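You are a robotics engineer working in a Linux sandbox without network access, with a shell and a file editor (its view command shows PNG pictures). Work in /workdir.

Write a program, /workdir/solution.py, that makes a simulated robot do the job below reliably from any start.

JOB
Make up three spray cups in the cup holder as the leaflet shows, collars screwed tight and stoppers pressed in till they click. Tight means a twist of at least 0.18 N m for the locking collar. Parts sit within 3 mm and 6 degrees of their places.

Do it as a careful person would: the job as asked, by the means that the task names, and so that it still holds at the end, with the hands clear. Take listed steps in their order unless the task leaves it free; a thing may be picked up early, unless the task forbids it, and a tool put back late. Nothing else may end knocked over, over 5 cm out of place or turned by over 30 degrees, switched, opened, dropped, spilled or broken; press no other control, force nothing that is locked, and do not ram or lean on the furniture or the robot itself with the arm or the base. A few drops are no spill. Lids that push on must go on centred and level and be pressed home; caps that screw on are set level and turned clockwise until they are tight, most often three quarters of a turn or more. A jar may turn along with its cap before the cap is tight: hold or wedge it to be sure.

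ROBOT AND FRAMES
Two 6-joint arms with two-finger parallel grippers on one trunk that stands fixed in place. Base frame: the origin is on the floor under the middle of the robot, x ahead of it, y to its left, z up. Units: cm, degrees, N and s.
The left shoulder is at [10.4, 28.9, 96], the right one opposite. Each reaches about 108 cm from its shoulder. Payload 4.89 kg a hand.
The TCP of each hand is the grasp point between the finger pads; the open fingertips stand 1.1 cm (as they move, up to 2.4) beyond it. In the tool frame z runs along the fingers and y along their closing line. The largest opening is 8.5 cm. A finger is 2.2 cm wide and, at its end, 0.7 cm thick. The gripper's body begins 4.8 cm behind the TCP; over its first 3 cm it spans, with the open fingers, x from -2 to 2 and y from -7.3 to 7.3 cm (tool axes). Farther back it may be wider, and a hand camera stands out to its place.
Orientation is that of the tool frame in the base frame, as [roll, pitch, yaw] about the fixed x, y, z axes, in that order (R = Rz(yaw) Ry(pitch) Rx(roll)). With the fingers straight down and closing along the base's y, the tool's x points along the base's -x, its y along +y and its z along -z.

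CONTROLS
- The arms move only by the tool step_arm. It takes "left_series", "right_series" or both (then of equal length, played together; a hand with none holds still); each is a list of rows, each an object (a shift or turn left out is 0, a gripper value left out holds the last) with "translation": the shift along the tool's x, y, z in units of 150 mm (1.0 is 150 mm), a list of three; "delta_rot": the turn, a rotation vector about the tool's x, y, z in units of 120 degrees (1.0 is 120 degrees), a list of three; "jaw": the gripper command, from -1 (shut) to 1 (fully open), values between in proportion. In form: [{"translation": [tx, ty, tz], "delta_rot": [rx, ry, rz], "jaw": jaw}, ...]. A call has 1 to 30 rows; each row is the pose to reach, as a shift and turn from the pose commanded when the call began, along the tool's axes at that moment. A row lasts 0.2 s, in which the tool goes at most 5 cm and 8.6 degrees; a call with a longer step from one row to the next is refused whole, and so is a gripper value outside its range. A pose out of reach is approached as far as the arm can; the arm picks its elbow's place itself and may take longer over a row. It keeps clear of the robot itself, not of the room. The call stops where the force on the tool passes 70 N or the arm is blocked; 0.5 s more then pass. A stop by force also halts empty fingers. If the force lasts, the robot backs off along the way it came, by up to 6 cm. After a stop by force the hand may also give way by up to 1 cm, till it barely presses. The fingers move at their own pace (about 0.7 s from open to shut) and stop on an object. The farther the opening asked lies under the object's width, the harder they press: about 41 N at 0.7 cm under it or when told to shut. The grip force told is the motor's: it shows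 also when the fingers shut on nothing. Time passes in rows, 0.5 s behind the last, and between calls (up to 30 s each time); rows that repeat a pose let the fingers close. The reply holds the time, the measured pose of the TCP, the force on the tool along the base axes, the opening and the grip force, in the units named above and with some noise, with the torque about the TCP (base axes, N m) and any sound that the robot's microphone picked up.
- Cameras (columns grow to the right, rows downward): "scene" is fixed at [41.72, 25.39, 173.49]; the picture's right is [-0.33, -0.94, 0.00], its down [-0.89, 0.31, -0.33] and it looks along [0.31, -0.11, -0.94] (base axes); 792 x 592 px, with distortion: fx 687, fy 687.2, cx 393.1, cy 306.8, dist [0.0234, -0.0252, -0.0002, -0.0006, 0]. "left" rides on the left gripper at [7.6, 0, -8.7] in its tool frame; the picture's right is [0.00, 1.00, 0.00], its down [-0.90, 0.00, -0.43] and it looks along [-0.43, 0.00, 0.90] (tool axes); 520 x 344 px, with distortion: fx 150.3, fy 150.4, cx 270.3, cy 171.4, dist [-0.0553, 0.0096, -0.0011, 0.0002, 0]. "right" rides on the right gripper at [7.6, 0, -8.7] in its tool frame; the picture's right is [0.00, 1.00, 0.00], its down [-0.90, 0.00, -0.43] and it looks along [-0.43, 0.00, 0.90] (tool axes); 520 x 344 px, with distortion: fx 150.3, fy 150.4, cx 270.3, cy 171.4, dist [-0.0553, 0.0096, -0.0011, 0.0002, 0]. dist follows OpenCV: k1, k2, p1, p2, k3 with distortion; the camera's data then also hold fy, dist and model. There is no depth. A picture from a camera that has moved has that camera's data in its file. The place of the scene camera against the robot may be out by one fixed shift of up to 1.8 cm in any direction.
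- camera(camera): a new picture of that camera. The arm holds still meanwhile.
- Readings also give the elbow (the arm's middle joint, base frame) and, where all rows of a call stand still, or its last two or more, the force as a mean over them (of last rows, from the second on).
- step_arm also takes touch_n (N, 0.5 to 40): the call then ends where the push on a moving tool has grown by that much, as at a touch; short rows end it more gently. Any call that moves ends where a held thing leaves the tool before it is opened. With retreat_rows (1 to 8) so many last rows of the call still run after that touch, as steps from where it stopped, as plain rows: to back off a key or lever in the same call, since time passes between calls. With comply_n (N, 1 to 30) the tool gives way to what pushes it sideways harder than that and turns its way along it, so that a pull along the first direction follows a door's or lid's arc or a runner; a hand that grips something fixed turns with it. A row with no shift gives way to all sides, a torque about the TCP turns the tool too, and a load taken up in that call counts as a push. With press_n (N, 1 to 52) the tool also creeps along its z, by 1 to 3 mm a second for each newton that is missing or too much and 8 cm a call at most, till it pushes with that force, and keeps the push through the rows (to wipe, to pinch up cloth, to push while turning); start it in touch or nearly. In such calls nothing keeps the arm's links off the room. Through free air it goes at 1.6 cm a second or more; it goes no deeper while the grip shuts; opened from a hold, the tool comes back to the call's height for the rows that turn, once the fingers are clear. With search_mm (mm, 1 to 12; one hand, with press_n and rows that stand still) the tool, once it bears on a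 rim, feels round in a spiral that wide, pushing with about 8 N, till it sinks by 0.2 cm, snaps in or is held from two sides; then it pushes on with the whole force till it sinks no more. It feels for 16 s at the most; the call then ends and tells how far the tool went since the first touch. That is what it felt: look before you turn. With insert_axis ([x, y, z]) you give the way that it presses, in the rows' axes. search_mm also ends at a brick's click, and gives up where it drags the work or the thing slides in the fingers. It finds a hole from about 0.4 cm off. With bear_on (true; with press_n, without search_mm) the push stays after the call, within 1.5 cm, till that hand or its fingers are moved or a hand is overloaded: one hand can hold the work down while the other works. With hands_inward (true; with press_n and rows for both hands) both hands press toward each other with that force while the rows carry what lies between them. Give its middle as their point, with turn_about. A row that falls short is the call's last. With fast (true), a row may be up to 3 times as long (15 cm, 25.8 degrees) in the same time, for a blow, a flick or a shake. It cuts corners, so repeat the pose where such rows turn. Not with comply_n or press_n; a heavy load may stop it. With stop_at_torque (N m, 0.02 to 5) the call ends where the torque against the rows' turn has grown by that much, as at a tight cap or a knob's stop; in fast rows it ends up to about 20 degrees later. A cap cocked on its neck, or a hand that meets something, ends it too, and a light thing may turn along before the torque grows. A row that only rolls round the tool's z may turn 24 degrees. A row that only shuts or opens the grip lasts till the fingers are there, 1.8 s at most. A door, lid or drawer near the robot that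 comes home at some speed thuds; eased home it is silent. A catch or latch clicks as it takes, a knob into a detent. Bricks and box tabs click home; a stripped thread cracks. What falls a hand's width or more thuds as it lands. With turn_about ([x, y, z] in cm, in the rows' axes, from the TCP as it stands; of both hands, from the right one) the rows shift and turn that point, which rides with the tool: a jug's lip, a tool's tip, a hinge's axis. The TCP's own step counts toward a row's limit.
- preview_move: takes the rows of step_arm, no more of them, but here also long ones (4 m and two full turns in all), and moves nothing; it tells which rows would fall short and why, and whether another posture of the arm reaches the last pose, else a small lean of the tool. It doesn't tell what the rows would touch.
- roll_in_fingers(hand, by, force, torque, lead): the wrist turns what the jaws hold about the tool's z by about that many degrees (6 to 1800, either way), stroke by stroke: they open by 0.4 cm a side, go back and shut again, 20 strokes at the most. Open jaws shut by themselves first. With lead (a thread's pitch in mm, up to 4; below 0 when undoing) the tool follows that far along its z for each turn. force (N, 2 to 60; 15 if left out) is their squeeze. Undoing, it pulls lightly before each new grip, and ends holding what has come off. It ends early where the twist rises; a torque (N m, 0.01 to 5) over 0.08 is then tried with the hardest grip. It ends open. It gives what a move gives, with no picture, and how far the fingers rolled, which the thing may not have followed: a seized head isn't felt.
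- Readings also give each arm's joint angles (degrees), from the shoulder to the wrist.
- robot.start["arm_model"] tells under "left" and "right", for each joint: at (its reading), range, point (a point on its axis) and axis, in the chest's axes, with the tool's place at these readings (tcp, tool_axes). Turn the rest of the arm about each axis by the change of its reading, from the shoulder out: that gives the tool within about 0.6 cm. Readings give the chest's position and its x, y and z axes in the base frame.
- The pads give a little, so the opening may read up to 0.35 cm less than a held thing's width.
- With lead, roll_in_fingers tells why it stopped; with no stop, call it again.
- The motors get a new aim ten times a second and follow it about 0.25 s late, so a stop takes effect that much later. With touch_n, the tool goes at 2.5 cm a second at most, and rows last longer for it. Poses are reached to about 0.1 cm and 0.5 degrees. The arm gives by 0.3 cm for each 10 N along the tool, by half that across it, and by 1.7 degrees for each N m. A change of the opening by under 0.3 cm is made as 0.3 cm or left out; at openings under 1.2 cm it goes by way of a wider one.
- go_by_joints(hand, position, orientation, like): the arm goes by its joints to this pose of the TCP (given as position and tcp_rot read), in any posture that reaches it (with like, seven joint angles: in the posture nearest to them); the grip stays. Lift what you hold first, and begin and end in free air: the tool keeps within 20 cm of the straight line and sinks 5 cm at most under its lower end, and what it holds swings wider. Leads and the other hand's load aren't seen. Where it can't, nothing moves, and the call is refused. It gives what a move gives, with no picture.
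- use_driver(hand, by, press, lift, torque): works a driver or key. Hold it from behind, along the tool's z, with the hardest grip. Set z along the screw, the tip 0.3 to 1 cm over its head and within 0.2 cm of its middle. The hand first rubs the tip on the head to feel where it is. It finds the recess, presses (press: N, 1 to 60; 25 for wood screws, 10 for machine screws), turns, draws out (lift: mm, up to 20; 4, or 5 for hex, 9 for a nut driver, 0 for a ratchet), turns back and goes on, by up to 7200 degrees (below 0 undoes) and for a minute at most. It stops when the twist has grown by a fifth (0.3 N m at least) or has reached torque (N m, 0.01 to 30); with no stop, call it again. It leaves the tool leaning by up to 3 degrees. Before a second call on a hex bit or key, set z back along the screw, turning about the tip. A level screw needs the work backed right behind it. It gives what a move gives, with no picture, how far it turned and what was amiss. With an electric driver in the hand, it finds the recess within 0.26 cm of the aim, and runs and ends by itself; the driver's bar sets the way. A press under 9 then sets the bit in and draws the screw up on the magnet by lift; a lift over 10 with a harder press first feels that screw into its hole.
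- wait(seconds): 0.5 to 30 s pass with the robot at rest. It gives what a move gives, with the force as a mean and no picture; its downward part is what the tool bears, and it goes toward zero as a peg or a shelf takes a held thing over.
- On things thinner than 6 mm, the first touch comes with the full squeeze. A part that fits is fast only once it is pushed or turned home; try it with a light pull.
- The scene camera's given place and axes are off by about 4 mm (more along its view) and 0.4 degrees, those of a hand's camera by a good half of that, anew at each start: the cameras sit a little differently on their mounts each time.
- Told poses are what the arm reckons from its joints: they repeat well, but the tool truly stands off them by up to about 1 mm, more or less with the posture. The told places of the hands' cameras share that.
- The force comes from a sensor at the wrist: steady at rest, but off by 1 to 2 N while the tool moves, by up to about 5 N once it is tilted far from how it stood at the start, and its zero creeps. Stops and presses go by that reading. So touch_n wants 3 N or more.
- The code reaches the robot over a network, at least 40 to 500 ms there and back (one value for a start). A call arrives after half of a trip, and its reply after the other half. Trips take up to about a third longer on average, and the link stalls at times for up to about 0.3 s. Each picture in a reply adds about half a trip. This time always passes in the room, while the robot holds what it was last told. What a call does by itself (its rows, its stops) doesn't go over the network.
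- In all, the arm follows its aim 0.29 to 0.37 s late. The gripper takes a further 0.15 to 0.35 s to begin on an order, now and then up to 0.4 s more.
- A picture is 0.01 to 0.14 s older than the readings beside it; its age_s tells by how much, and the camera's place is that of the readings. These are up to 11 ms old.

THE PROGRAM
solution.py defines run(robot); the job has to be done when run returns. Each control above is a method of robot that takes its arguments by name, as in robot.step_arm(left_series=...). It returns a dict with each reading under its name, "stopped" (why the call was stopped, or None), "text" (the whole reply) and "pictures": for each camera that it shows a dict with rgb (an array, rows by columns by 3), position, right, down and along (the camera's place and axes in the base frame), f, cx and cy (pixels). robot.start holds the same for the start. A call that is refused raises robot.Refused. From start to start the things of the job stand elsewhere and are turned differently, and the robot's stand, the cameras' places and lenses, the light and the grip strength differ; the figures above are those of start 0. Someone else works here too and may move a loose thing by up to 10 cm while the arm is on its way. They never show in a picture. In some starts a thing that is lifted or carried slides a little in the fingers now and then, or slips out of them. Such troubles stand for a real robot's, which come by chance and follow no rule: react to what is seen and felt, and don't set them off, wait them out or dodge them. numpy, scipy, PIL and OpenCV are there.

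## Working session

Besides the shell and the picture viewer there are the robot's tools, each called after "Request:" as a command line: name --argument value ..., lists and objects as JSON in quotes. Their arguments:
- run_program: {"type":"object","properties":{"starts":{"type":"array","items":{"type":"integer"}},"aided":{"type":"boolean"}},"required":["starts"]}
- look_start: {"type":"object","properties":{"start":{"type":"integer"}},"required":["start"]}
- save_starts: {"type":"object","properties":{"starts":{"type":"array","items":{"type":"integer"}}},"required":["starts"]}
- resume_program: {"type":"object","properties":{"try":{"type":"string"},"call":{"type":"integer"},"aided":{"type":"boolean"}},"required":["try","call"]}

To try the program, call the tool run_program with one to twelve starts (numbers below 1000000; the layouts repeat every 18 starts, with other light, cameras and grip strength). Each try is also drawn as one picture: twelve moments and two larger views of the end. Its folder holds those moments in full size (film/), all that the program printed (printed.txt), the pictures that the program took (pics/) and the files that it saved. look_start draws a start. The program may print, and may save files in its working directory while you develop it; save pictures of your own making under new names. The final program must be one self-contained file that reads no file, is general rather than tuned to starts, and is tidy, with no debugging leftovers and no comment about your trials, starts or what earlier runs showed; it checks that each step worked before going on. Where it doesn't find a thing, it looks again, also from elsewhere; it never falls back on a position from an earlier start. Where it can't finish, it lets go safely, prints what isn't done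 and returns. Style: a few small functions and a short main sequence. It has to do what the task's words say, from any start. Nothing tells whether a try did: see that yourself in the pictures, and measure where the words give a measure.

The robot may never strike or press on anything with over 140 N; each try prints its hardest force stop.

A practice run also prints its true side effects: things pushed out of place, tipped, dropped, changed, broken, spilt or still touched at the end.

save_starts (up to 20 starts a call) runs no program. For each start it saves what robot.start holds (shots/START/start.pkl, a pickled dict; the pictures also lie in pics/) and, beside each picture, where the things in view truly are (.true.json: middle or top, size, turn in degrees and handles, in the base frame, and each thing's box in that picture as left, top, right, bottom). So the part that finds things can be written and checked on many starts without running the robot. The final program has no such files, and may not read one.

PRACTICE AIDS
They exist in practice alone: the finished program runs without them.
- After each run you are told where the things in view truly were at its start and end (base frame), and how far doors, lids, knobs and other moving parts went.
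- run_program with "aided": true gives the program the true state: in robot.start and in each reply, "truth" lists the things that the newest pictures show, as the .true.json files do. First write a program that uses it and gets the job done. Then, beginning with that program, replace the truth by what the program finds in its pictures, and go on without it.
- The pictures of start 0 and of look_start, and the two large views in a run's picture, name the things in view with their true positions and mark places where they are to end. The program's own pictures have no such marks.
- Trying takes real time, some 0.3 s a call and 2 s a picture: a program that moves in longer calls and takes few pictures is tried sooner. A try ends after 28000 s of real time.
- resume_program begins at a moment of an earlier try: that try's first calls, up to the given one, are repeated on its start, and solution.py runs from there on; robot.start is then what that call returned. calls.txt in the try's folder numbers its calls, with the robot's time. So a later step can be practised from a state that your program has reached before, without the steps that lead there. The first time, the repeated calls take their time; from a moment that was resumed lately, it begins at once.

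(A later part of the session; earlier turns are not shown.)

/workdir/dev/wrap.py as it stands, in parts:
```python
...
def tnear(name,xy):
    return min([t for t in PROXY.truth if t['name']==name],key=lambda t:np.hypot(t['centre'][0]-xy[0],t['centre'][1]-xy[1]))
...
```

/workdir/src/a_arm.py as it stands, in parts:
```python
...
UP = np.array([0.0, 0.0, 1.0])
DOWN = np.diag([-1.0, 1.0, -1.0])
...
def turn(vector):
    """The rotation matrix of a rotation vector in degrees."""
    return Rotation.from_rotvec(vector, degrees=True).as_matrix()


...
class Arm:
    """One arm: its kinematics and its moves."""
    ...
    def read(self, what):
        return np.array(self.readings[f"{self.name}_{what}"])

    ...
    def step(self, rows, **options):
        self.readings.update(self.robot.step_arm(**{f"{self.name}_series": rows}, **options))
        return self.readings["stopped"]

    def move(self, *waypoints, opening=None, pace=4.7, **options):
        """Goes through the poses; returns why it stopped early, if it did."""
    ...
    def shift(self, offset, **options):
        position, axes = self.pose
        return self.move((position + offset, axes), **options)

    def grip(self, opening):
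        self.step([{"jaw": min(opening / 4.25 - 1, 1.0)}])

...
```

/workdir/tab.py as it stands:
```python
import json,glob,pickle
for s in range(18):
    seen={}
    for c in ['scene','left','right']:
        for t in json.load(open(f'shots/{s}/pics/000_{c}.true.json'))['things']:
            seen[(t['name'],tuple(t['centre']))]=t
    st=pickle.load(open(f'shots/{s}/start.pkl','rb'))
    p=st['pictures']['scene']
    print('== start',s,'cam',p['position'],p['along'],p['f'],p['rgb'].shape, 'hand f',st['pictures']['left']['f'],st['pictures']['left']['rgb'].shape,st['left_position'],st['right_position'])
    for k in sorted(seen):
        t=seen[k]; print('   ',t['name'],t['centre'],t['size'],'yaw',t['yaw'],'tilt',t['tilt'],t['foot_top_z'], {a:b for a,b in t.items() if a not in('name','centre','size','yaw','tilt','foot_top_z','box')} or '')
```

```bash
cd /workdir; ls; ls src dev runs; cat src/a_arm.py; cat dev/wrap.py; cat dev/cam.py dev/mont.py
```

```text
dev
pics
runs
shots
solution.py
src
start0
tab.py
dev:
cam.py
e1.py
e2.py
e3.py
e4.py
e5.py
e6.py
lib0.py
mont.py
t1.py
wrap.py

runs:
002_start1
003_start0
004_start0
005_start0
006_start0
007_start0
008_start0
009_start0
010_start0
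011_start0
012_start0
013_start0
014_start0

src:
a_arm.py
"""Makes up three lined spray cups in the holder: cups, liners, lids, collars, stoppers.

Lengths are in cm, angles in degrees, forces in N; poses are in the robot's base frame.
"""
import cv2
import numpy as np
from scipy import ndimage
from scipy.spatial.transform import Rotation

UP = np.array([0.0, 0.0, 1.0])
DOWN = np.diag([-1.0, 1.0, -1.0])
BENCH = 74.0


class Trouble(Exception):
    """A step did not work."""


def unit(v):
    return v / np.maximum(np.linalg.norm(v, axis=-1, keepdims=True), 1e-9)


def turn(vector):
    """The rotation matrix of a rotation vector in degrees."""
    return Rotation.from_rotvec(vector, degrees=True).as_matrix()


def angle(a, b):
    return np.degrees(np.arccos(np.clip(np.sum(a * b, -1), -1, 1)))


def heading(degrees):
    a = np.radians(degrees)
    return np.stack([np.cos(a), np.sin(a), 0 * a], -1)


def frame(axis):
    """Axes (as columns) whose third is the given one."""
    x = unit(np.cross([0.0, 1.0, 0.0] if abs(axis[1]) < 0.9 else UP, axis))
    return np.stack([x, np.cross(axis, x), axis], 1)


def tip_length(opening):
    """How far the fingertips stand beyond the TCP."""
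    return 5.7 * np.sqrt(1 - ((opening / 2 - 0.57) / 5.7) ** 2) - 3.26


# ---------------------------------------------------------------- the arms

class Arm:
    """One arm: its kinematics and its moves."""

    def __init__(self, robot, name, readings):
        self.robot, self.name, self.readings = robot, name, readings
        self.side = 1 if name == "left" else -1
        self.base = np.add(robot.start["arm_model"][name]["point"][0], readings["chest position"])
        self.mount = np.zeros(6)

    def read(self, what):
        return np.array(self.readings[f"{self.name}_{what}"])

    @property
    def pose(self):
        return self.read("position"), Rotation.from_euler("xyz", self.read("tcp_rot"), degrees=True).as_matrix()

    @property
    def opening(self):
        return float(self.read("opening"))

    def wrist(self, position, along):
        """The forearm's end and the direction of the link after it, for tool places and directions."""
        centre = position - 24.2 * along - self.base
        radius = np.maximum(np.hypot(centre[..., 0], centre[..., 1]), 14)
        plane = np.degrees(np.arctan2(centre[..., 1], centre[..., 0]) + self.side * np.arcsin(13.35 / radius))
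        normal = heading(plane + 90)
        link = unit(np.cross(along, normal))
        return self.base + centre - 10 * link + self.side * 13.35 * normal, link

    def stretch(self, position, along):
        return np.linalg.norm(self.wrist(position, along)[0] - self.base, axis=-1)

    def roll(self, position, axes):
        """The angle of the last joint, counted about the tool's z."""
        link = self.wrist(position, axes[..., 2])[1]
        return np.degrees(np.arctan2(np.sum(axes[..., 1] * link, -1), -np.sum(axes[..., 0] * link, -1)))

    def axes_at(self, position, along, roll):
        link = self.wrist(position, along)[1]
        return np.stack([-link, np.cross(link, along), along], -1) @ turn([0, 0, roll])

    def path(self, start, end, pace):
        """Poses on a straight line, with the last joint kept inside its range."""
        rolls = self.roll(*start), self.roll(*end)
        tilt = angle(start[1][:, 2], end[1][:, 2])
        swing = np.hypot(rolls[1] - rolls[0], tilt)
        count = int(max(np.linalg.norm(end[0] - start[0]) / pace, swing / 7.5, 0)) + 1
        while True:
            poses = [start]
            for s in np.arange(1, count + 1) / count:
                position = start[0] + s * (end[0] - start[0])
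                along = unit(start[1][:, 2] + s * (end[1][:, 2] - start[1][:, 2]))
                poses.append((position, self.axes_at(position, along, rolls[0] + s * (rolls[1] - rolls[0]))))
            axes = Rotation.from_matrix([pose[1] for pose in poses])
            if np.degrees((axes[:-1].inv() * axes[1:]).magnitude()).max() < 8.2:
                return poses[1:]
            count += 1

    def step(self, rows, **options):
        self.readings.update(self.robot.step_arm(**{f"{self.name}_series": rows}, **options))
        return self.readings["stopped"]

    def move(self, *waypoints, opening=None, pace=4.7, **options):
        """Goes through the poses; returns why it stopped early, if it did."""
        poses = [self.pose]
        for position, axes in waypoints:
            poses += self.path(poses[-1], (np.asarray(position, float), axes), pace)
        jaw = {} if opening is None else {"jaw": min(opening / 4.25 - 1, 1.0)}
        while len(poses) > 1:
            (origin, start), rows = poses[0], []
            for position, axes in poses[1:31]:
                rotation = Rotation.from_matrix(start.T @ axes).as_rotvec(degrees=True)
                if np.linalg.norm(rotation) > 170:
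                    break
                rows.append({"translation": ((position - origin) @ start / 15).tolist(),
                             "delta_rot": (rotation / 120).tolist(), **jaw})
            if self.step(rows, **options):
                return self.readings["stopped"]
            poses = poses[len(rows):]

    def shift(self, offset, **options):
        position, axes = self.pose
        return self.move((position + offset, axes), **options)

    def grip(self, opening):
        self.step([{"jaw": min(opening / 4.25 - 1, 1.0)}])

    def spin(self, degrees, pace=23, **options):
        count = int(np.ceil(abs(degrees) / pace))
        return self.step([{"delta_rot": [0, 0, degrees * (i + 1) / count / 120]} for i in range(count)], **options)


# ---- dev wrapper
import pickle as _pk, time as _time, traceback as _tb
class _Proxy:
    def __init__(s,robot):
        s.r=robot; s.start=robot.start; s.Refused=robot.Refused; s.log=open('log.txt','w'); s.shots=[]; s.last=dict(robot.start); s.n=0; s.truth=robot.start.get('truth'); s.t0=_time.time(); s.tag=''
    def note(s,*a): print('#',*a,file=s.log,flush=True)
    def __getattr__(s,name):
        def f(**k):
            r=getattr(s.r,name)(**k); s.n+=1
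            s.last.update({a:b for a,b in r.items() if a!='pictures'})
            if r.get('truth'): s.truth=r['truth']
            l=s.last
            if name=='camera':
                pic=dict(r['pictures'][k['camera']]); pic['rgb']=cv2.imencode('.png',pic['rgb'])[1]
                s.shots.append(dict({a:b for a,b in l.items() if a not in('pictures','text','arm_model')},pic=pic,cam=k['camera'],n=s.n,tag=s.tag))
                print(s.n,'camera',k['camera'],'shot',len(s.shots)-1,file=s.log,flush=True)
            else:
                hs=[h for h in('left','right') if h+'_series' in k or k.get('hand')==h] or ['left','right']
                extra=[x[:110] for x in r['text'].split('\n') if not x.startswith(('left_','right_','chest','clock','left j','right j'))]
                for h in hs:
                    print(s.n,f"t{l['clock']} r{_time.time()-s.t0:.0f}",h[0].upper(),len(k.get(h+'_series',[])),{a:(np.round(b,2).tolist() if a=='insert_axis' else b) for a,b in k.items() if 'series' not in a} or '',l[h+'_position'],l[h+'_tcp_rot'],'F',l[h+'_contact_force'],'M',l[h+'_moment'],'o',l[h+'_opening'],l[h+'_finger_force'],*extra,file=s.log,flush=True)
            return r
        return f
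_run=run
def run(robot):
    global PROXY
    PROXY=_Proxy(robot)
    try: _run(PROXY)
    finally:
        _pk.dump(PROXY.shots,open('shots.pkl','wb')); _pk.dump({a:b for a,b in robot.start.items() if a!='pictures'},open('start.pkl','wb'))
def tnear(name,xy):
    return min([t for t in PROXY.truth if t['name']==name],key=lambda t:np.hypot(t['centre'][0]-xy[0],t['centre'][1]-xy[1]))
def trel(H,a,tag=''):
    c=tnear('outer cup',H); k=tnear('locking collar',H); l=PROXY.last; h=a.name
    print(tag,'t',l['clock'],'z',l[h+'_position'][2],'yaw',l[h+'_tcp_rot'][2],'F',l[h+'_contact_force'],'Mz',l[h+'_moment'][2],'o',l[h+'_opening'],'cup',c['yaw'],c['tilt'],'col',k['yaw'],k['centre'][2],'rel',(c['yaw']-k['yaw'])%360,(l['stopped'] or '')[:70])
import numpy as np, cv2
class Cam:
    def __init__(s,pic):
        s.rgb=pic['rgb']; s.p=np.array(pic['position'],float); s.R=np.array([pic['right'],pic['down'],pic['along']],float)
        s.K=np.array([[pic['f'],0,pic['cx']],[0,pic.get('fy',pic['f']),pic['cy']],[0,0,1.]]); s.d=np.array(pic.get('dist',np.zeros(5)),float)
    def proj(s,P):
        q=(np.asarray(P,float)-s.p)@s.R.T
        x=q[...,0]/q[...,2]; y=q[...,1]/q[...,2]; r2=x*x+y*y; k1,k2,p1,p2,k3=s.d
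        g=1+r2*(k1+r2*(k2+r2*k3))
        return np.stack([s.K[0,0]*(x*g+2*p1*x*y+p2*(r2+2*x*x))+s.K[0,2],s.K[1,1]*(y*g+p1*(r2+2*y*y)+2*p2*x*y)+s.K[1,2]],-1)
    def ray(s,uv):
        uv=np.asarray(uv,float); n=cv2.undistortPointsIter(uv.reshape(-1,1,2),s.K,s.d,None,None,(3,30,1e-8)).reshape(uv.shape)
        return np.concatenate([n,np.ones(n.shape[:-1]+(1,))],-1)@s.R
    def onz(s,uv,z):
        r=s.ray(uv); return s.p+r*((z-s.p[2])/r[...,2:3])
    def ortho(s,c,half,res,a=(0,-1,0),b=(-1,0,0)):
        g=np.arange(-half,half,res)
        P=np.array(c)+g[None,:,None]*np.array(a)+g[:,None,None]*np.array(b)
        uv=s.proj(P).astype(np.float32)
        return cv2.remap(s.rgb,uv[...,0],uv[...,1],cv2.INTER_CUBIC)
import sys,pickle,cv2,numpy as np
def mont(ims,cols,out,scale=1):
    ims=[cv2.resize(i,None,fx=scale,fy=scale,interpolation=cv2.INTER_CUBIC) if scale!=1 else i for i in ims]
    h=max(i.shape[0] for i in ims); w=max(i.shape[1] for i in ims)
    rows=-(-len(ims)//cols)
    M=np.zeros((rows*h,cols*w,3),np.uint8)
    for k,i in enumerate(ims): M[k//cols*h:k//cols*h+i.shape[0],k%cols*w:k%cols*w+i.shape[1]]=i
    cv2.imwrite(out,M[...,::-1])
def load(run): return pickle.load(open(f'/workdir/runs/{run}/shots.pkl','rb'))
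```

```bash
cd /workdir; cat dev/e6.py; python3 tab.py | head -150
```

```text
def run(robot):
    rd=dict(robot.start)
    if 'arm_model' not in robot.start: robot.start['arm_model']={'left':{'point':[[6,42,0]]},'right':{'point':[[6,-42,0]]}}
    L,a=Arm(robot,'left',rd),Arm(robot,'right',rd); H=[82.9,0.2]
    a.grip(7); a.shift(7*UP); L.grip(6.2); L.shift(-6*L.pose[1][:,2]); L.move(([60,35,98],DOWN))
    s=tnear('spout stopper',[88.3,-19.5])['centre']
    a.move(([*s[:2],90],DOWN),([*s[:2],79.1],DOWN),opening=3); a.grip(0); a.shift(13*UP)
    l=tnear('strainer lid',H); H=l['centre'][:2]; print(l)
    a.move(([*H,92],DOWN),([*H,89.6],DOWN)); robot.camera(camera='right')
    for i in range(12):
        a.shift(-.15*UP); s=tnear('spout stopper',H); print(a.read('position'),a.read('contact_force'),s['centre'],s['tilt'],[x for x in rd['text'].split('\n') if not x.startswith(('left','right','chest','clock','stops'))])
        if a.read('contact_force')[2]>25: break
    a.grip(3); a.shift(3*UP); robot.camera(camera='right'); a.grip(0); a.shift(-4*UP,pace=.5,touch_n=4); print(a.read('position'),tnear('spout stopper',H)['centre'])
    for i in range(5):
        a.shift(-.25*UP); s=tnear('spout stopper',H); print(a.read('position'),a.read('contact_force'),s['centre'],s['tilt'],[x for x in rd['text'].split('\n') if not x.startswith(('left','right','chest','clock','stops'))])
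        if a.read('contact_force')[2]>35: break
    a.shift(4*UP); a.shift(4*UP)
== start 0 cam [ 41.72  25.39 173.49] [ 0.3098 -0.1081 -0.9446] 687.0 (592, 792, 3) hand f 150.3 (344, 520, 3) [62.74, 47.07, 107.76] [53.39, -17.05, 107.87]
    cup board [79.0, 37.1, 74.6] [24.0, 17.0, 1.2] yaw -90.0 tilt 0 [74.0, 75.2] 
    cup liner [83.2, 37.0, 78.6] [5.0, 5.0, 6.8] yaw -90.0 tilt 0 [75.2, 82.0] 
    cup liner [83.2, 45.1, 78.6] [5.0, 5.0, 6.8] yaw -90.0 tilt 0 [75.2, 82.0] 
    cup liner [85.8, 26.6, 78.6] [5.0, 5.0, 6.8] yaw 65.0 tilt 0 [75.2, 82.0] 
    locking collar [79.4, -27.9, 76.0] [5.8, 5.8, 1.6] yaw 180.0 tilt 0 [75.2, 76.7] 
    locking collar [81.3, -19.5, 76.0] [5.8, 5.8, 1.6] yaw -90.0 tilt 0 [75.2, 76.7] 
    locking collar [81.3, -10.7, 76.0] [5.8, 5.8, 1.6] yaw -90.0 tilt 0 [75.2, 76.7] 
    outer cup [71.1, 37.5, 78.8] [5.0, 5.0, 7.2] yaw 26.0 tilt 0 [75.2, 82.4] 
    outer cup [73.5, 25.3, 78.8] [5.0, 5.0, 7.2] yaw 21.0 tilt 0 [75.2, 82.4] 
    outer cup [74.8, 45.2, 78.8] [5.0, 5.0, 7.2] yaw -90.0 tilt 0 [75.2, 82.4] 
    spout stopper [88.0, -8.7, 76.1] [1.8, 1.8, 2.5] yaw 167.0 tilt 99 [75.0, 77.2] 
    spout stopper [88.3, -28.3, 76.4] [1.8, 1.8, 2.5] yaw -90.0 tilt 0 [75.2, 77.7] 
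    spout stopper [88.3, -19.5, 76.4] [1.8, 1.8, 2.5] yaw -90.0 tilt 0 [75.2, 77.7] 
    strainer lid [69.5, -28.7, 77.0] [5.0, 5.0, 3.6] yaw -21.0 tilt 0 [75.2, 78.8] 
    strainer lid [72.7, -19.5, 77.0] [5.0, 5.0, 3.6] yaw -90.0 tilt 0 [75.2, 78.8] 
    strainer lid [72.7, -10.7, 77.0] [5.0, 5.0, 3.6] yaw -90.0 tilt 0 [75.2, 78.8] 
== start 1 cam [ 41.21 -17.05 180.23] [ 0.218   0.2944 -0.9305] 676.0 (592, 792, 3) hand f 150.3 (344, 520, 3) [62.85, 41.64, 98.46] [55.64, -6.71, 100.5]
    cup board [68.9, 37.0, 74.6] [24.0, 17.0, 1.2] yaw -90.0 tilt 0 [74.0, 75.2] 
    cup liner [60.8, 21.7, 77.4] [5.0, 5.0, 6.8] yaw 24.0 tilt 0 [74.0, 80.8] 
    cup liner [71.9, 48.7, 78.6] [5.0, 5.0, 6.8] yaw 83.0 tilt 0 [75.2, 82.1] 
    cup liner [81.2, 34.0, 76.1] [5.0, 5.0, 6.8] yaw 114.0 tilt 84 [73.1, 79.2] 
    locking collar [69.4, -32.6, 75.8] [5.8, 5.8, 1.6] yaw -112.0 tilt 21 [73.7, 77.9] 
    locking collar [71.3, -19.5, 76.0] [5.8, 5.8, 1.6] yaw -90.0 tilt 0 [75.2, 76.7] 
    locking collar [71.3, -10.7, 76.0] [5.8, 5.8, 1.6] yaw -90.0 tilt 0 [75.2, 76.7] 
    outer cup [54.6, 44.3, 76.3] [5.0, 5.0, 7.2] yaw 85.0 tilt 87 [72.6, 79.9] 
    outer cup [64.7, 37.0, 78.8] [5.0, 5.0, 7.2] yaw -90.0 tilt 0 [75.2, 82.4] 
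    outer cup [75.1, 37.5, 78.8] [5.0, 5.0, 7.2] yaw 139.0 tilt 0 [75.2, 82.4] 
    spout stopper [77.7, -15.3, 76.1] [1.8, 1.8, 2.5] yaw -60.0 tilt 99 [74.8, 77.3] 
    spout stopper [78.3, -19.5, 76.4] [1.8, 1.8, 2.5] yaw -90.0 tilt 0 [75.2, 77.7] 
    spout stopper [85.8, -30.5, 74.9] [1.8, 1.8, 2.5] yaw 151.0 tilt 99 [73.4, 76.3] 
    strainer lid [60.7, -30.2, 77.0] [5.0, 5.0, 3.6] yaw -126.0 tilt 0 [75.2, 78.8] 
    strainer lid [62.7, -19.5, 77.0] [5.0, 5.0, 3.6] yaw -90.0 tilt 0 [75.2, 78.8] 
    strainer lid [62.7, -10.7, 77.0] [5.0, 5.0, 3.6] yaw -90.0 tilt 0 [75.2, 78.8] 
== start 2 cam [ 32.95  18.15 181.89] [ 0.2092 -0.057  -0.9762] 701.5 (592, 792, 3) hand f 150.3 (344, 520, 3) [65.62, 42.14, 103.55] [67.63, -16.71, 100.94]
    cup liner [71.2, 24.5, 78.6] [5.0, 5.0, 6.8] yaw 95.0 tilt 0 [75.2, 82.0] 
    cup liner [71.9, 42.1, 78.6] [5.0, 5.0, 6.8] yaw 91.0 tilt 0 [75.2, 82.1] 
    cup liner [72.4, 31.3, 78.6] [5.0, 5.0, 6.8] yaw -173.0 tilt 0 [75.2, 82.0] 
    lid board [64.9, -24.5, 75.0] [25.0, 22.0, 2.0] yaw -90.0 tilt 0 [74.0, 76.0] 
    locking collar [66.3, -33.3, 76.0] [5.8, 5.8, 1.6] yaw -90.0 tilt 0 [75.2, 76.7] 
    locking collar [66.3, -24.5, 76.0] [5.8, 5.8, 1.6] yaw -90.0 tilt 0 [75.2, 76.7] 
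    locking collar [66.3, -15.7, 76.0] [5.8, 5.8, 1.6] yaw -90.0 tilt 0 [75.2, 76.7] 
    outer cup [52.9, 41.7, 76.3] [5.0, 5.0, 7.2] yaw 92.0 tilt 87 [72.6, 79.9] 
    outer cup [59.5, 21.7, 78.8] [5.0, 5.0, 7.2] yaw 126.0 tilt 0 [75.2, 82.4] 
    outer cup [61.8, 30.5, 78.8] [5.0, 5.0, 7.2] yaw -88.0 tilt 0 [75.2, 82.4] 
    spout stopper [73.3, -24.5, 76.4] [1.8, 1.8, 2.5] yaw -90.0 tilt 0 [75.2, 77.7] 
    spout stopper [73.3, -15.7, 76.4] [1.8, 1.8, 2.5] yaw -90.0 tilt 0 [75.2, 77.7] 
    spout stopper [74.2, -39.4, 74.9] [1.8, 1.8, 2.5] yaw -175.0 tilt 99 [73.4, 76.3] 
    strainer lid [56.3, -36.4, 77.0] [5.0, 5.0, 3.6] yaw -122.0 tilt 0 [75.2, 78.8] 
    strainer lid [57.7, -15.7, 77.0] [5.0, 5.0, 3.6] yaw -90.0 tilt 0 [75.2, 78.8] 
    strainer lid [58.4, -26.3, 77.0] [5.0, 5.0, 3.6] yaw -146.0 tilt 0 [75.2, 78.8] 
== start 3 cam [ 15.58 -60.81 146.81] [ 0.4785  0.5072 -0.7168] 809.0 (592, 792, 3) hand f 150.3 (344, 520, 3) [56.02, 40.26, 106.54] [55.32, -9.24, 104.89]
    cup board [66.3, 32.0, 74.6] [24.0, 17.0, 1.2] yaw -96.0 tilt 0 [74.0, 75.2] 
    cup liner [70.4, 31.5, 78.6] [5.0, 5.0, 6.8] yaw -96.0 tilt 0 [75.2, 82.0] 
    cup liner [71.7, 24.9, 78.6] [5.0, 5.0, 6.8] yaw 79.0 tilt 0 [75.2, 82.0] 
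    cup liner [71.9, 42.7, 78.6] [5.0, 5.0, 6.8] yaw -156.0 tilt 0 [75.2, 82.0] 
    locking collar [65.1, -24.4, 76.0] [5.8, 5.8, 1.6] yaw -172.0 tilt 0 [75.2, 76.7] 
    locking collar [65.9, -36.1, 76.0] [5.8, 5.8, 1.6] yaw -112.0 tilt 0 [75.2, 76.7] 
    locking collar [68.0, -16.9, 76.0] [5.8, 5.8, 1.6] yaw 88.0 tilt 0 [75.2, 76.7] 
    outer cup [54.1, 43.9, 76.3] [5.0, 5.0, 7.2] yaw 71.0 tilt 87 [73.2, 79.4] 
    outer cup [60.8, 21.9, 78.8] [5.0, 5.0, 7.2] yaw -1.0 tilt 0 [75.2, 82.4] 
    outer cup [62.1, 32.4, 78.8] [5.0, 5.0, 7.2] yaw -96.0 tilt 0 [75.2, 82.4] 
    spout stopper [73.3, -24.5, 76.4] [1.8, 1.8, 2.5] yaw -90.0 tilt 0 [75.2, 77.7] 
    spout stopper [73.3, -15.7, 76.4] [1.8, 1.8, 2.5] yaw -90.0 tilt 0 [75.2, 77.7] 
    spout stopper [78.2, -32.0, 74.9] [1.8, 1.8, 2.5] yaw -12.0 tilt 99 [73.6, 76.1] 
    strainer lid [53.7, -38.6, 76.4] [5.0, 5.0, 3.6] yaw -88.0 tilt 27 [73.5, 79.3] 
    strainer lid [57.7, -24.5, 77.0] [5.0, 5.0, 3.6] yaw -90.0 tilt 0 [75.2, 78.8] 
    strainer lid [58.1, -13.4, 77.0] [5.0, 5.0, 3.6] yaw 138.0 tilt 0 [75.2, 78.8] 
== start 4 cam [ 42.35  20.04 179.44] [ 0.2093 -0.1358 -0.9684] 696.7 (592, 792, 3) hand f 150.3 (344, 520, 3) [57.04, 25.16, 101.94] [65.06, -23.45, 100.73]
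    cup liner [75.4, 17.4, 78.6] [5.0, 5.0, 6.8] yaw -146.0 tilt 0 [75.2, 82.0] 
    cup liner [76.6, 27.5, 78.6] [5.0, 5.0, 6.8] yaw -69.0 tilt 0 [75.2, 82.0] 
    cup liner [82.5, 35.9, 76.1] [5.0, 5.0, 6.8] yaw -80.0 tilt 84 [72.3, 79.9] 
    lid board [69.9, -29.5, 75.0] [25.0, 22.0, 2.0] yaw -90.0 tilt 0 [74.0, 76.0] 
    locking collar [71.3, -20.7, 76.0] [5.8, 5.8, 1.6] yaw -90.0 tilt 0 [75.2, 76.7] 
    locking collar [72.4, -30.3, 76.0] [5.8, 5.8, 1.6] yaw 104.0 tilt 0 [75.2, 76.7] 
    locking collar [74.5, -41.7, 76.0] [5.8, 5.8, 1.6] yaw -118.0 tilt 0 [75.2, 76.7] 
    outer cup [63.4, 9.5, 76.3] [5.0, 5.0, 7.2] yaw -11.0 tilt 87 [73.2, 79.4] 
    outer cup [64.7, 27.0, 78.8] [5.0, 5.0, 7.2] yaw -90.0 tilt 0 [75.2, 82.4] 
    outer cup [69.5, 37.7, 78.8] [5.0, 5.0, 7.2] yaw -150.0 tilt 0 [75.2, 82.4] 
    spout stopper [78.1, -27.0, 76.1] [1.8, 1.8, 2.5] yaw 168.0 tilt 99 [75.0, 77.2] 
    spout stopper [78.3, -20.7, 76.4] [1.8, 1.8, 2.5] yaw -90.0 tilt 0 [75.2, 77.7] 
    spout stopper [80.8, -38.6, 76.1] [1.8, 1.8, 2.5] yaw -102.0 tilt 99 [75.0, 77.2] 
    strainer lid [60.4, -43.3, 76.5] [5.0, 5.0, 3.6] yaw -76.0 tilt 32 [73.4, 79.6] 
    strainer lid [62.7, -29.5, 77.0] [5.0, 5.0, 3.6] yaw -90.0 tilt 0 [75.2, 78.8] 
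    strainer lid [62.9, -18.8, 77.0] [5.0, 5.0, 3.6] yaw 167.0 tilt 0 [75.2, 78.8] 
== start 5 cam [ 26.67   6.39 178.78] [ 0.2586 -0.0235 -0.9657] 704.6 (592, 792, 3) hand f 150.3 (344, 520, 3) [64.95, 38.87, 103.7] [61.15, -26.23, 107.39]
    cup board [58.9, 27.0, 74.6] [24.0, 17.0, 1.2] yaw -90.0 tilt 0 [74.0, 75.2] 
    cup liner [61.5, 16.2, 78.6] [5.0, 5.0, 6.8] yaw 170.0 tilt 0 [75.2, 82.0] 
    cup liner [65.4, 34.8, 78.6] [5.0, 5.0, 6.8] yaw -36.0 tilt 0 [75.2, 82.0] 
    cup liner [73.7, 25.9, 76.1] [5.0, 5.0, 6.8] yaw -101.0 tilt 84 [72.6, 79.6] 
    locking collar [60.8, -41.3, 76.0] [5.8, 5.8, 1.6] yaw 35.0 tilt 0 [75.2, 76.7] 
    locking collar [61.3, -29.5, 76.0] [5.8, 5.8, 1.6] yaw -90.0 tilt 0 [75.2, 76.7] 
    locking collar [62.2, -18.5, 76.0] [5.8, 5.8, 1.6] yaw 171.0 tilt 0 [75.2, 76.7] 
    outer cup [54.6, 16.6, 78.8] [5.0, 5.0, 7.2] yaw -179.0 tilt 0 [75.2, 82.4] 
    outer cup [54.7, 27.0, 78.8] [5.0, 5.0, 7.2] yaw -90.0 tilt 0 [75.2, 82.4] 
    outer cup [54.7, 35.1, 78.8] [5.0, 5.0, 7.2] yaw -90.0 tilt 0 [75.2, 82.4] 
    spout stopper [66.8, -25.0, 76.1] [1.8, 1.8, 2.5] yaw -46.0 tilt 99 [75.0, 77.2] 
    spout stopper [68.3, -29.5, 76.4] [1.8, 1.8, 2.5] yaw -90.0 tilt 0 [75.2, 77.7] 
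    spout stopper [73.5, -41.2, 74.9] [1.8, 1.8, 2.5] yaw 111.0 tilt 99 [73.4, 76.3] 
    strainer lid [51.5, -41.8, 77.0] [5.0, 5.0, 3.6] yaw -87.0 tilt 0 [75.2, 78.8] 
    strainer lid [52.7, -20.7, 77.0] [5.0, 5.0, 3.6] yaw -90.0 tilt 0 [75.2, 78.8] 
    strainer lid [54.0, -29.9, 77.0] [5.0, 5.0, 3.6] yaw -74.0 tilt 0 [75.2, 78.8] 
== start 6 cam [  10.49 -105.38  137.38] [ 0.4627  0.7907 -0.4008] 809.0 (592, 792, 3) hand f 150.3 (344, 520, 3) [63.08, 33.28, 105.5] [62.85, -15.66, 105.31]
    cup board [73.9, 32.0, 74.6] [24.0, 17.0, 1.2] yaw -90.0 tilt 0 [74.0, 75.2] 
    cup liner [78.1, 40.1, 78.6] [5.0, 5.0, 6.8] yaw -90.0 tilt 0 [75.2, 82.0] 
    cup liner [81.5, 31.9, 78.6] [5.0, 5.0, 6.8] yaw -96.0 tilt 0 [75.2, 82.0] 
    cup liner [85.9, 24.4, 76.1] [5.0, 5.0, 6.8] yaw -90.0 tilt 84 [72.3, 79.9] 
    locking collar [76.4, -16.7, 76.0] [5.8, 5.8, 1.6] yaw -87.0 tilt 0 [75.2, 76.7] 
    locking collar [76.8, -25.5, 76.0] [5.8, 5.8, 1.6] yaw -87.0 tilt 0 [75.2, 76.7] 
    locking collar [77.2, -34.3, 76.0] [5.8, 5.8, 1.6] yaw -87.0 tilt 0 [75.2, 76.7] 
    outer cup [66.1, 29.4, 78.8] [5.0, 5.0, 7.2] yaw 91.0 tilt 0 [75.2, 82.4] 
    outer cup [70.6, 48.5, 76.3] [5.0, 5.0, 7.2] yaw 0.0 tilt 87 [73.2, 79.4] 
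    outer cup [73.6, 31.1, 78.8] [5.0, 5.0, 7.2] yaw 2.0 tilt 0 [75.2, 82.4] 
    spout stopper [81.9, -13.8, 76.1] [1.8, 1.8, 2.5] yaw 127.0 tilt 99 [74.8, 77.3] 
    spout stopper [82.3, -21.3, 76.1] [1.8, 1.8, 2.5] yaw -79.0 tilt 99 [74.8, 77.3] 
    spout stopper [88.1, -38.2, 74.9] [1.8, 1.8, 2.5] yaw -67.0 tilt 99 [73.6, 76.1] 
    strainer lid [63.5, -35.8, 76.5] [5.0, 5.0, 3.6] yaw 14.0 tilt 32 [73.4, 79.5] 
    strainer lid [67.8, -17.1, 77.0] [5.0, 5.0, 3.6] yaw -87.0 tilt 0 [75.2, 78.8] 
    strainer lid [68.2, -25.9, 77.0] [5.0, 5.0, 3.6] yaw -87.0 tilt 0 [75.2, 78.8] 
== start 7 cam [ 26.7  -10.3  177.84] [ 0.3806  0.1488 -0.9127] 742.3 (592, 792, 3) hand f 150.3 (344, 520, 3) [65.52, 28.55, 100.01] [65.01, -29.82, 107.13]
    cup board [71.2, 27.1, 74.6] [24.0, 17.0, 1.2] yaw -99.0 tilt 0 [74.0, 75.2] 
    cup liner [74.1, 18.4, 78.6] [5.0, 5.0, 6.8] yaw -99.0 tilt 0 [75.2, 82.0] 
    cup liner [75.4, 26.4, 78.6] [5.0, 5.0, 6.8] yaw -99.0 tilt 0 [75.2, 82.0] 
    cup liner [78.7, 43.4, 76.1] [5.0, 5.0, 6.8] yaw -17.0 tilt 84 [72.3, 79.9] 
    locking collar [71.3, -38.3, 76.0] [5.8, 5.8, 1.6] yaw -90.0 tilt 0 [75.2, 76.7] 
    locking collar [71.3, -29.5, 76.0] [5.8, 5.8, 1.6] yaw -90.0 tilt 0 [75.2, 76.7] 
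    locking collar [71.3, -20.7, 76.0] [5.8, 5.8, 1.6] yaw -90.0 tilt 0 [75.2, 76.7] 
    outer cup [63.3, 13.6, 77.6] [5.0, 5.0, 7.2] yaw 137.0 tilt 0 [74.0, 81.2] 
    outer cup [64.8, 27.3, 78.8] [5.0, 5.0, 7.2] yaw -131.0 tilt 0 [75.2, 82.4] 
    outer cup [69.6, 35.7, 78.8] [5.0, 5.0, 7.2] yaw 75.0 tilt 0 [75.2, 82.4] 
    spout stopper [76.5, -23.9, 76.1] [1.8, 1.8, 2.5] yaw 128.0 tilt 99 [74.8, 77.3] 
    spout stopper [78.3, -31.7, 76.1] [1.8, 1.8, 2.5] yaw 19.0 tilt 99 [74.8, 77.3] 
    spout stopper [82.4, -37.2, 74.9] [1.8, 1.8, 2.5] yaw -14.0 tilt 99 [73.4, 76.3] 
    strainer lid [62.7, -38.3, 77.0] [5.0, 5.0, 3.6] yaw -90.0 tilt 0 [75.2, 78.8] 
    strainer lid [62.7, -20.7, 77.0] [5.0, 5.0, 3.6] yaw -90.0 tilt 0 [75.2, 78.8] 
    strainer lid [63.6, -28.3, 77.0] [5.0, 5.0, 3.6] yaw 166.0 tilt 0 [75.2, 78.8] 
== start 8 cam [ 37.6   22.62 177.72] [ 0.2214 -0.1332 -0.966 ] 644.4 (592, 792, 3) hand f 150.3 (344, 520, 3) [68.23, 38.39, 103.61] [54.63, -12.6, 101.46]
    cup board [68.9, 32.0, 74.6] [24.0, 17.0, 1.2] yaw -90.0 tilt 0 [74.0, 75.2] 
    cup liner [73.1, 23.9, 78.6] [5.0, 5.0, 6.8] yaw -90.0 tilt 0 [75.2, 82.0] 
    cup liner [81.1, 41.3, 76.1] [5.0, 5.0, 6.8] yaw -97.0 tilt 84 [72.3, 79.9] 
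    cup liner [82.2, 31.4, 76.1] [5.0, 5.0, 6.8] yaw 116.0 tilt 84 [72.9, 79.3] 
    locking collar [71.3, -24.5, 76.0] [5.8, 5.8, 1.6] yaw -90.0 tilt 0 [75.2, 76.7] 
    locking collar [71.3, -15.7, 76.0] [5.8, 5.8, 1.6] yaw -90.0 tilt 0 [75.2, 76.7] 
    locking collar [72.2, -36.5, 76.0] [5.8, 5.8, 1.6] yaw -176.0 tilt 0 [75.2, 76.7] 
    outer cup [63.7, 16.6, 77.6] [5.0, 5.0, 7.2] yaw 162.0 tilt 0 [74.0, 81.2] 
    outer cup [64.7, 32.0, 78.8] [5.0, 5.0, 7.2] yaw -90.0 tilt 0 [75.2, 82.4] 
    outer cup [64.7, 40.1, 78.8] [5.0, 5.0, 7.2] yaw -90.0 tilt 0 [75.2, 82.4] 
    spout stopper [77.6, -20.1, 76.1] [1.8, 1.8, 2.5] yaw -51.0 tilt 99 [74.8, 77.3] 
    spout stopper [78.3, -33.3, 76.4] [1.8, 1.8, 2.5] yaw -90.0 tilt 0 [75.2, 77.7] 
    spout stopper [78.3, -24.5, 76.4] [1.8, 1.8, 2.5] yaw -90.0 tilt 0 [75.2, 77.7] Traceback (most recent call last):
  File "/workdir/tab.py", line 11, in <module>
    t=seen[k]; print('   ',t['name'],t['centre'],t['size'],'yaw',t['yaw'],'tilt',t['tilt'],t['foot_top_z'], {a:b for a,b in t.items() if a not in('name','centre','size','yaw','tilt','foot_top_z','box')} or '')
               ~~~~~^^^^^^^^^^^^^^^^^^^^^^^^^^^^^^^^^^^^^^^^^^^^^^^^^^^^^^^^^^^^^^^^^^^^^^^^^^^^^^^^^^^^^^^^^^^^^^^^^^^^^^^^^^^^^^^^^^^^^^^^^^^^^^^^^^^^^^^^^^^^^^^^^^^^^^^^^^^^^^^^^^^^^^^^^^^^^^^^^^^^^^^^^^^^^
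BrokenPipeError: [Errno 32] Broken pipe
```

View /workdir/start0/pics/000_scene.png

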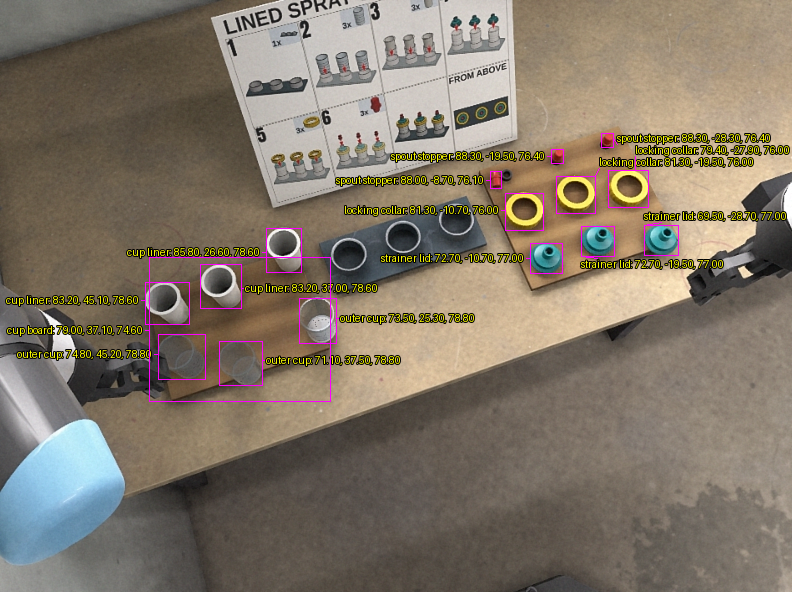

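```bash
cd /workdir; tail -30 runs/014_start0/printed.txt | cut -c1-250; tail -12 runs/014_start0/log.txt | cut -c1-300; ls runs/014_start0 runs/014_start0/film
```

```text
{'name': 'strainer lid', 'centre': [82.9, 0.2, 83.4], 'size': [5.0, 5.0, 3.6], 'yaw': -180.0, 'tilt': 0, 'foot_top_z': [81.6, 85.2]}
[82.95  0.18 89.32] [ 0.2 -0.3  0. ] [83.0, 0.2, 86.7] 0 []
[82.96  0.18 89.23] [ 0.1 -0.3  0.3] [83.0, 0.2, 86.6] 0 []
[82.94  0.17 88.99] [ 0.4 -0.6  0.4] [83.0, 0.2, 86.4] 0 []
[82.96  0.17 88.9 ] [-0.3 -1.1  0.9] [83.0, 0.2, 86.3] 0 []
[82.93  0.18 88.73] [-0.7 -0.8  0.4] [83.0, 0.2, 86.1] 0 []
[82.93  0.17 88.6 ] [-0.2 -0.6  0.5] [83.0, 0.2, 85.9] 0 []
[82.93  0.19 88.46] [-0.1 -0.9  0.4] [83.0, 0.2, 85.8] 0 []
[82.89  0.18 88.37] [-0.5 -1.   2.8] [82.9, 0.2, 85.7] 0 []
[82.88  0.18 88.36] [-0.7 -0.9  4.4] [82.9, 0.2, 85.7] 0 []
[82.89  0.18 88.35] [-1.2 -1.2  8. ] [82.9, 0.2, 85.7] 0 []
[82.89  0.19 88.35] [-1.  -1.   9.3] [82.9, 0.2, 85.7] 0 []
[82.9   0.19 88.35] [-1.  -1.4 11.5] [83.0, 0.2, 85.7] 0 []
[82.93  0.24 89.35] [82.9, 0.2, 85.7]
[82.93  0.25 89.33] [-0.6 -0.9  5.9] [83.0, 0.2, 85.7] 0 []
[82.94  0.26 89.32] [-1.  -1.1  9.2] [83.0, 0.2, 85.7] 0 []
[82.95  0.26 89.31] [-1.4 -1.3 12.4] [83.0, 0.2, 85.7] 0 []
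[82.95  0.22 89.29] [-1.5 -0.7 17.7] [83.0, 0.2, 85.7] 0 []
[82.97  0.26 89.28] [-2.5 -1.7 21.1] [83.0, 0.2, 85.7] 1 []
24 t173.5 r31 R 1  [82.9, 0.19, 88.37] [-180.0, 0.1, 180.0] F [-0.1, -0.6, 0.8] M [0.09, -0.01, 0.02] o 3.04 0.2 stops so far: 1, the hardest at 70 N
25 t174.6 r32 R 1  [82.93, 0.23, 90.7] [-179.7, 0.2, 180.0] F [-0.2, -0.9, 0.6] M [0.14, -0.03, -0.02] o 3.04 0.0 stops so far: 1, the hardest at 70 N
26 camera right shot 1
27 t176.2 r33 R 1  [82.93, 0.23, 90.68] [-179.6, 0.1, 180.0] F [-0.1, -0.3, 0.2] M [0.05, 0.01, 0.0] o 0.0 33.2 stops so far: 1, the hardest at 70 N
28 t177.9 r35 R 9 {'touch_n': 4} [82.93, 0.24, 89.35] [-179.6, 0.1, 180.0] F [-0.5, -0.8, 1.7] M [0.11, -0.06, 0.0] o 0.0 31.0 stops so far: 1, the hardest at 70 N stopped in row 5 (right hand): the force on the tool changed by as much as was asked; the commanded pose now l
29 t178.8 r36 R 1  [82.93, 0.25, 89.33] [-179.7, 0.2, -180.0] F [-0.6, -0.9, 5.9] M [0.12, -0.04, 0.0] o 0.0 30.2 stops so far: 1, the hardest at 70 N
30 t179.8 r38 R 1  [82.94, 0.26, 89.32] [-179.7, 0.3, -180.0] F [-1.0, -1.1, 9.2] M [0.11, -0.04, 0.0] o 0.0 30.6 stops so far: 1, the hardest at 70 N
31 t180.7 r39 R 1  [82.95, 0.26, 89.31] [-179.7, 0.3, -180.0] F [-1.4, -1.3, 12.4] M [0.09, 0.01, 0.0] o 0.0 30.8 stops so far: 1, the hardest at 70 N
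32 t181.6 r41 R 1  [82.95, 0.22, 89.29] [-179.8, 0.5, -180.0] F [-1.5, -0.7, 17.7] M [0.13, 0.01, 0.0] o 0.0 30.6 stops so far: 1, the hardest at 70 N
33 t182.5 r43 R 1  [82.97, 0.26, 89.28] [-179.7, 0.5, -180.0] F [-2.5, -1.7, 21.1] M [0.1, 0.05, 0.0] o 0.0 30.8 stops so far: 1, the hardest at 70 N
34 t183.4 r44 R 1  [82.95, 0.21, 92.0] [-179.6, 0.1, -180.0] F [-0.4, -0.5, -0.7] M [0.06, -0.05, 0.0] o 0.0 32.8 stops so far: 1, the hardest at 70 N
35 t184.4 r45 R 1  [82.95, 0.19, 96.0] [-179.6, 0.1, -180.0] F [0.1, -0.4, -0.2] M [0.06, 0.0, -0.01] o 0.0 32.8 stops so far: 1, the hardest at 70 N
runs/014_start0:
calls.txt
film
film.png
log.txt
pics
printed.txt
shots.pkl
solution.py
start.pkl

runs/014_start0/film:
00_86s.png
01_91s.png
02_97s.png
03_110s.png
04_118s.png
05_127s.png
06_136s.png
07_144s.png
08_154s.png
09_172s.png
10_182s.png
11_184s.png
```

```bash
cd /workdir; tail -14 runs/014_start0/calls.txt | cut -c1-200; ls pics | head; cat > dev/e7.py <<'EOF'
def run(robot):
    rd=dict(robot.start)
    if 'arm_model' not in robot.start: robot.start['arm_model']={'left':{'point':[[6,42,0]]},'right':{'point':[[6,-42,0]]}}
    a=Arm(robot,'right',rd); H=[82.9,0.2]
    a.move(([*H,90],DOWN)); a.shift(-2*UP,pace=.5,touch_n=4)
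    for f in (20,26,32,40,48):
        a.step([{}]*8,press_n=f); s=tnear('spout stopper',H); print(f,a.read('position'),a.read('contact_force'),s['centre'],s['tilt'],[x for x in rd['text'].split('\n') if not x.startswith(('left','right','chest','clock','stops'))])
    a.shift(4*UP); a.shift(4*UP)
    print([k for k in rd])
    a.grip(8); R=turn([0,0,20])@turn([0,-55,0])@DOWN@turn([0,0,180])
    a.move(([70,-5,100],DOWN)); 
    robot.camera(camera='right')
EOF
cat src/a_arm.py dev/e7.py dev/wrap.py > solution.py
```

```text
95 170.9 s step_arm
96 171.8 s step_arm
97 173.5 s step_arm
98 174.6 s step_arm
99 174.7 s camera
100 176.2 s step_arm
101 177.9 s step_arm
102 178.8 s step_arm
103 179.8 s step_arm
104 180.7 s step_arm
105 181.6 s step_arm
106 182.5 s step_arm
107 183.4 s step_arm
108 184.4 s step_arm
a.png
b.png
leaf.png
m0.png
m1.png
m2.png
m3.png
m4.png
```

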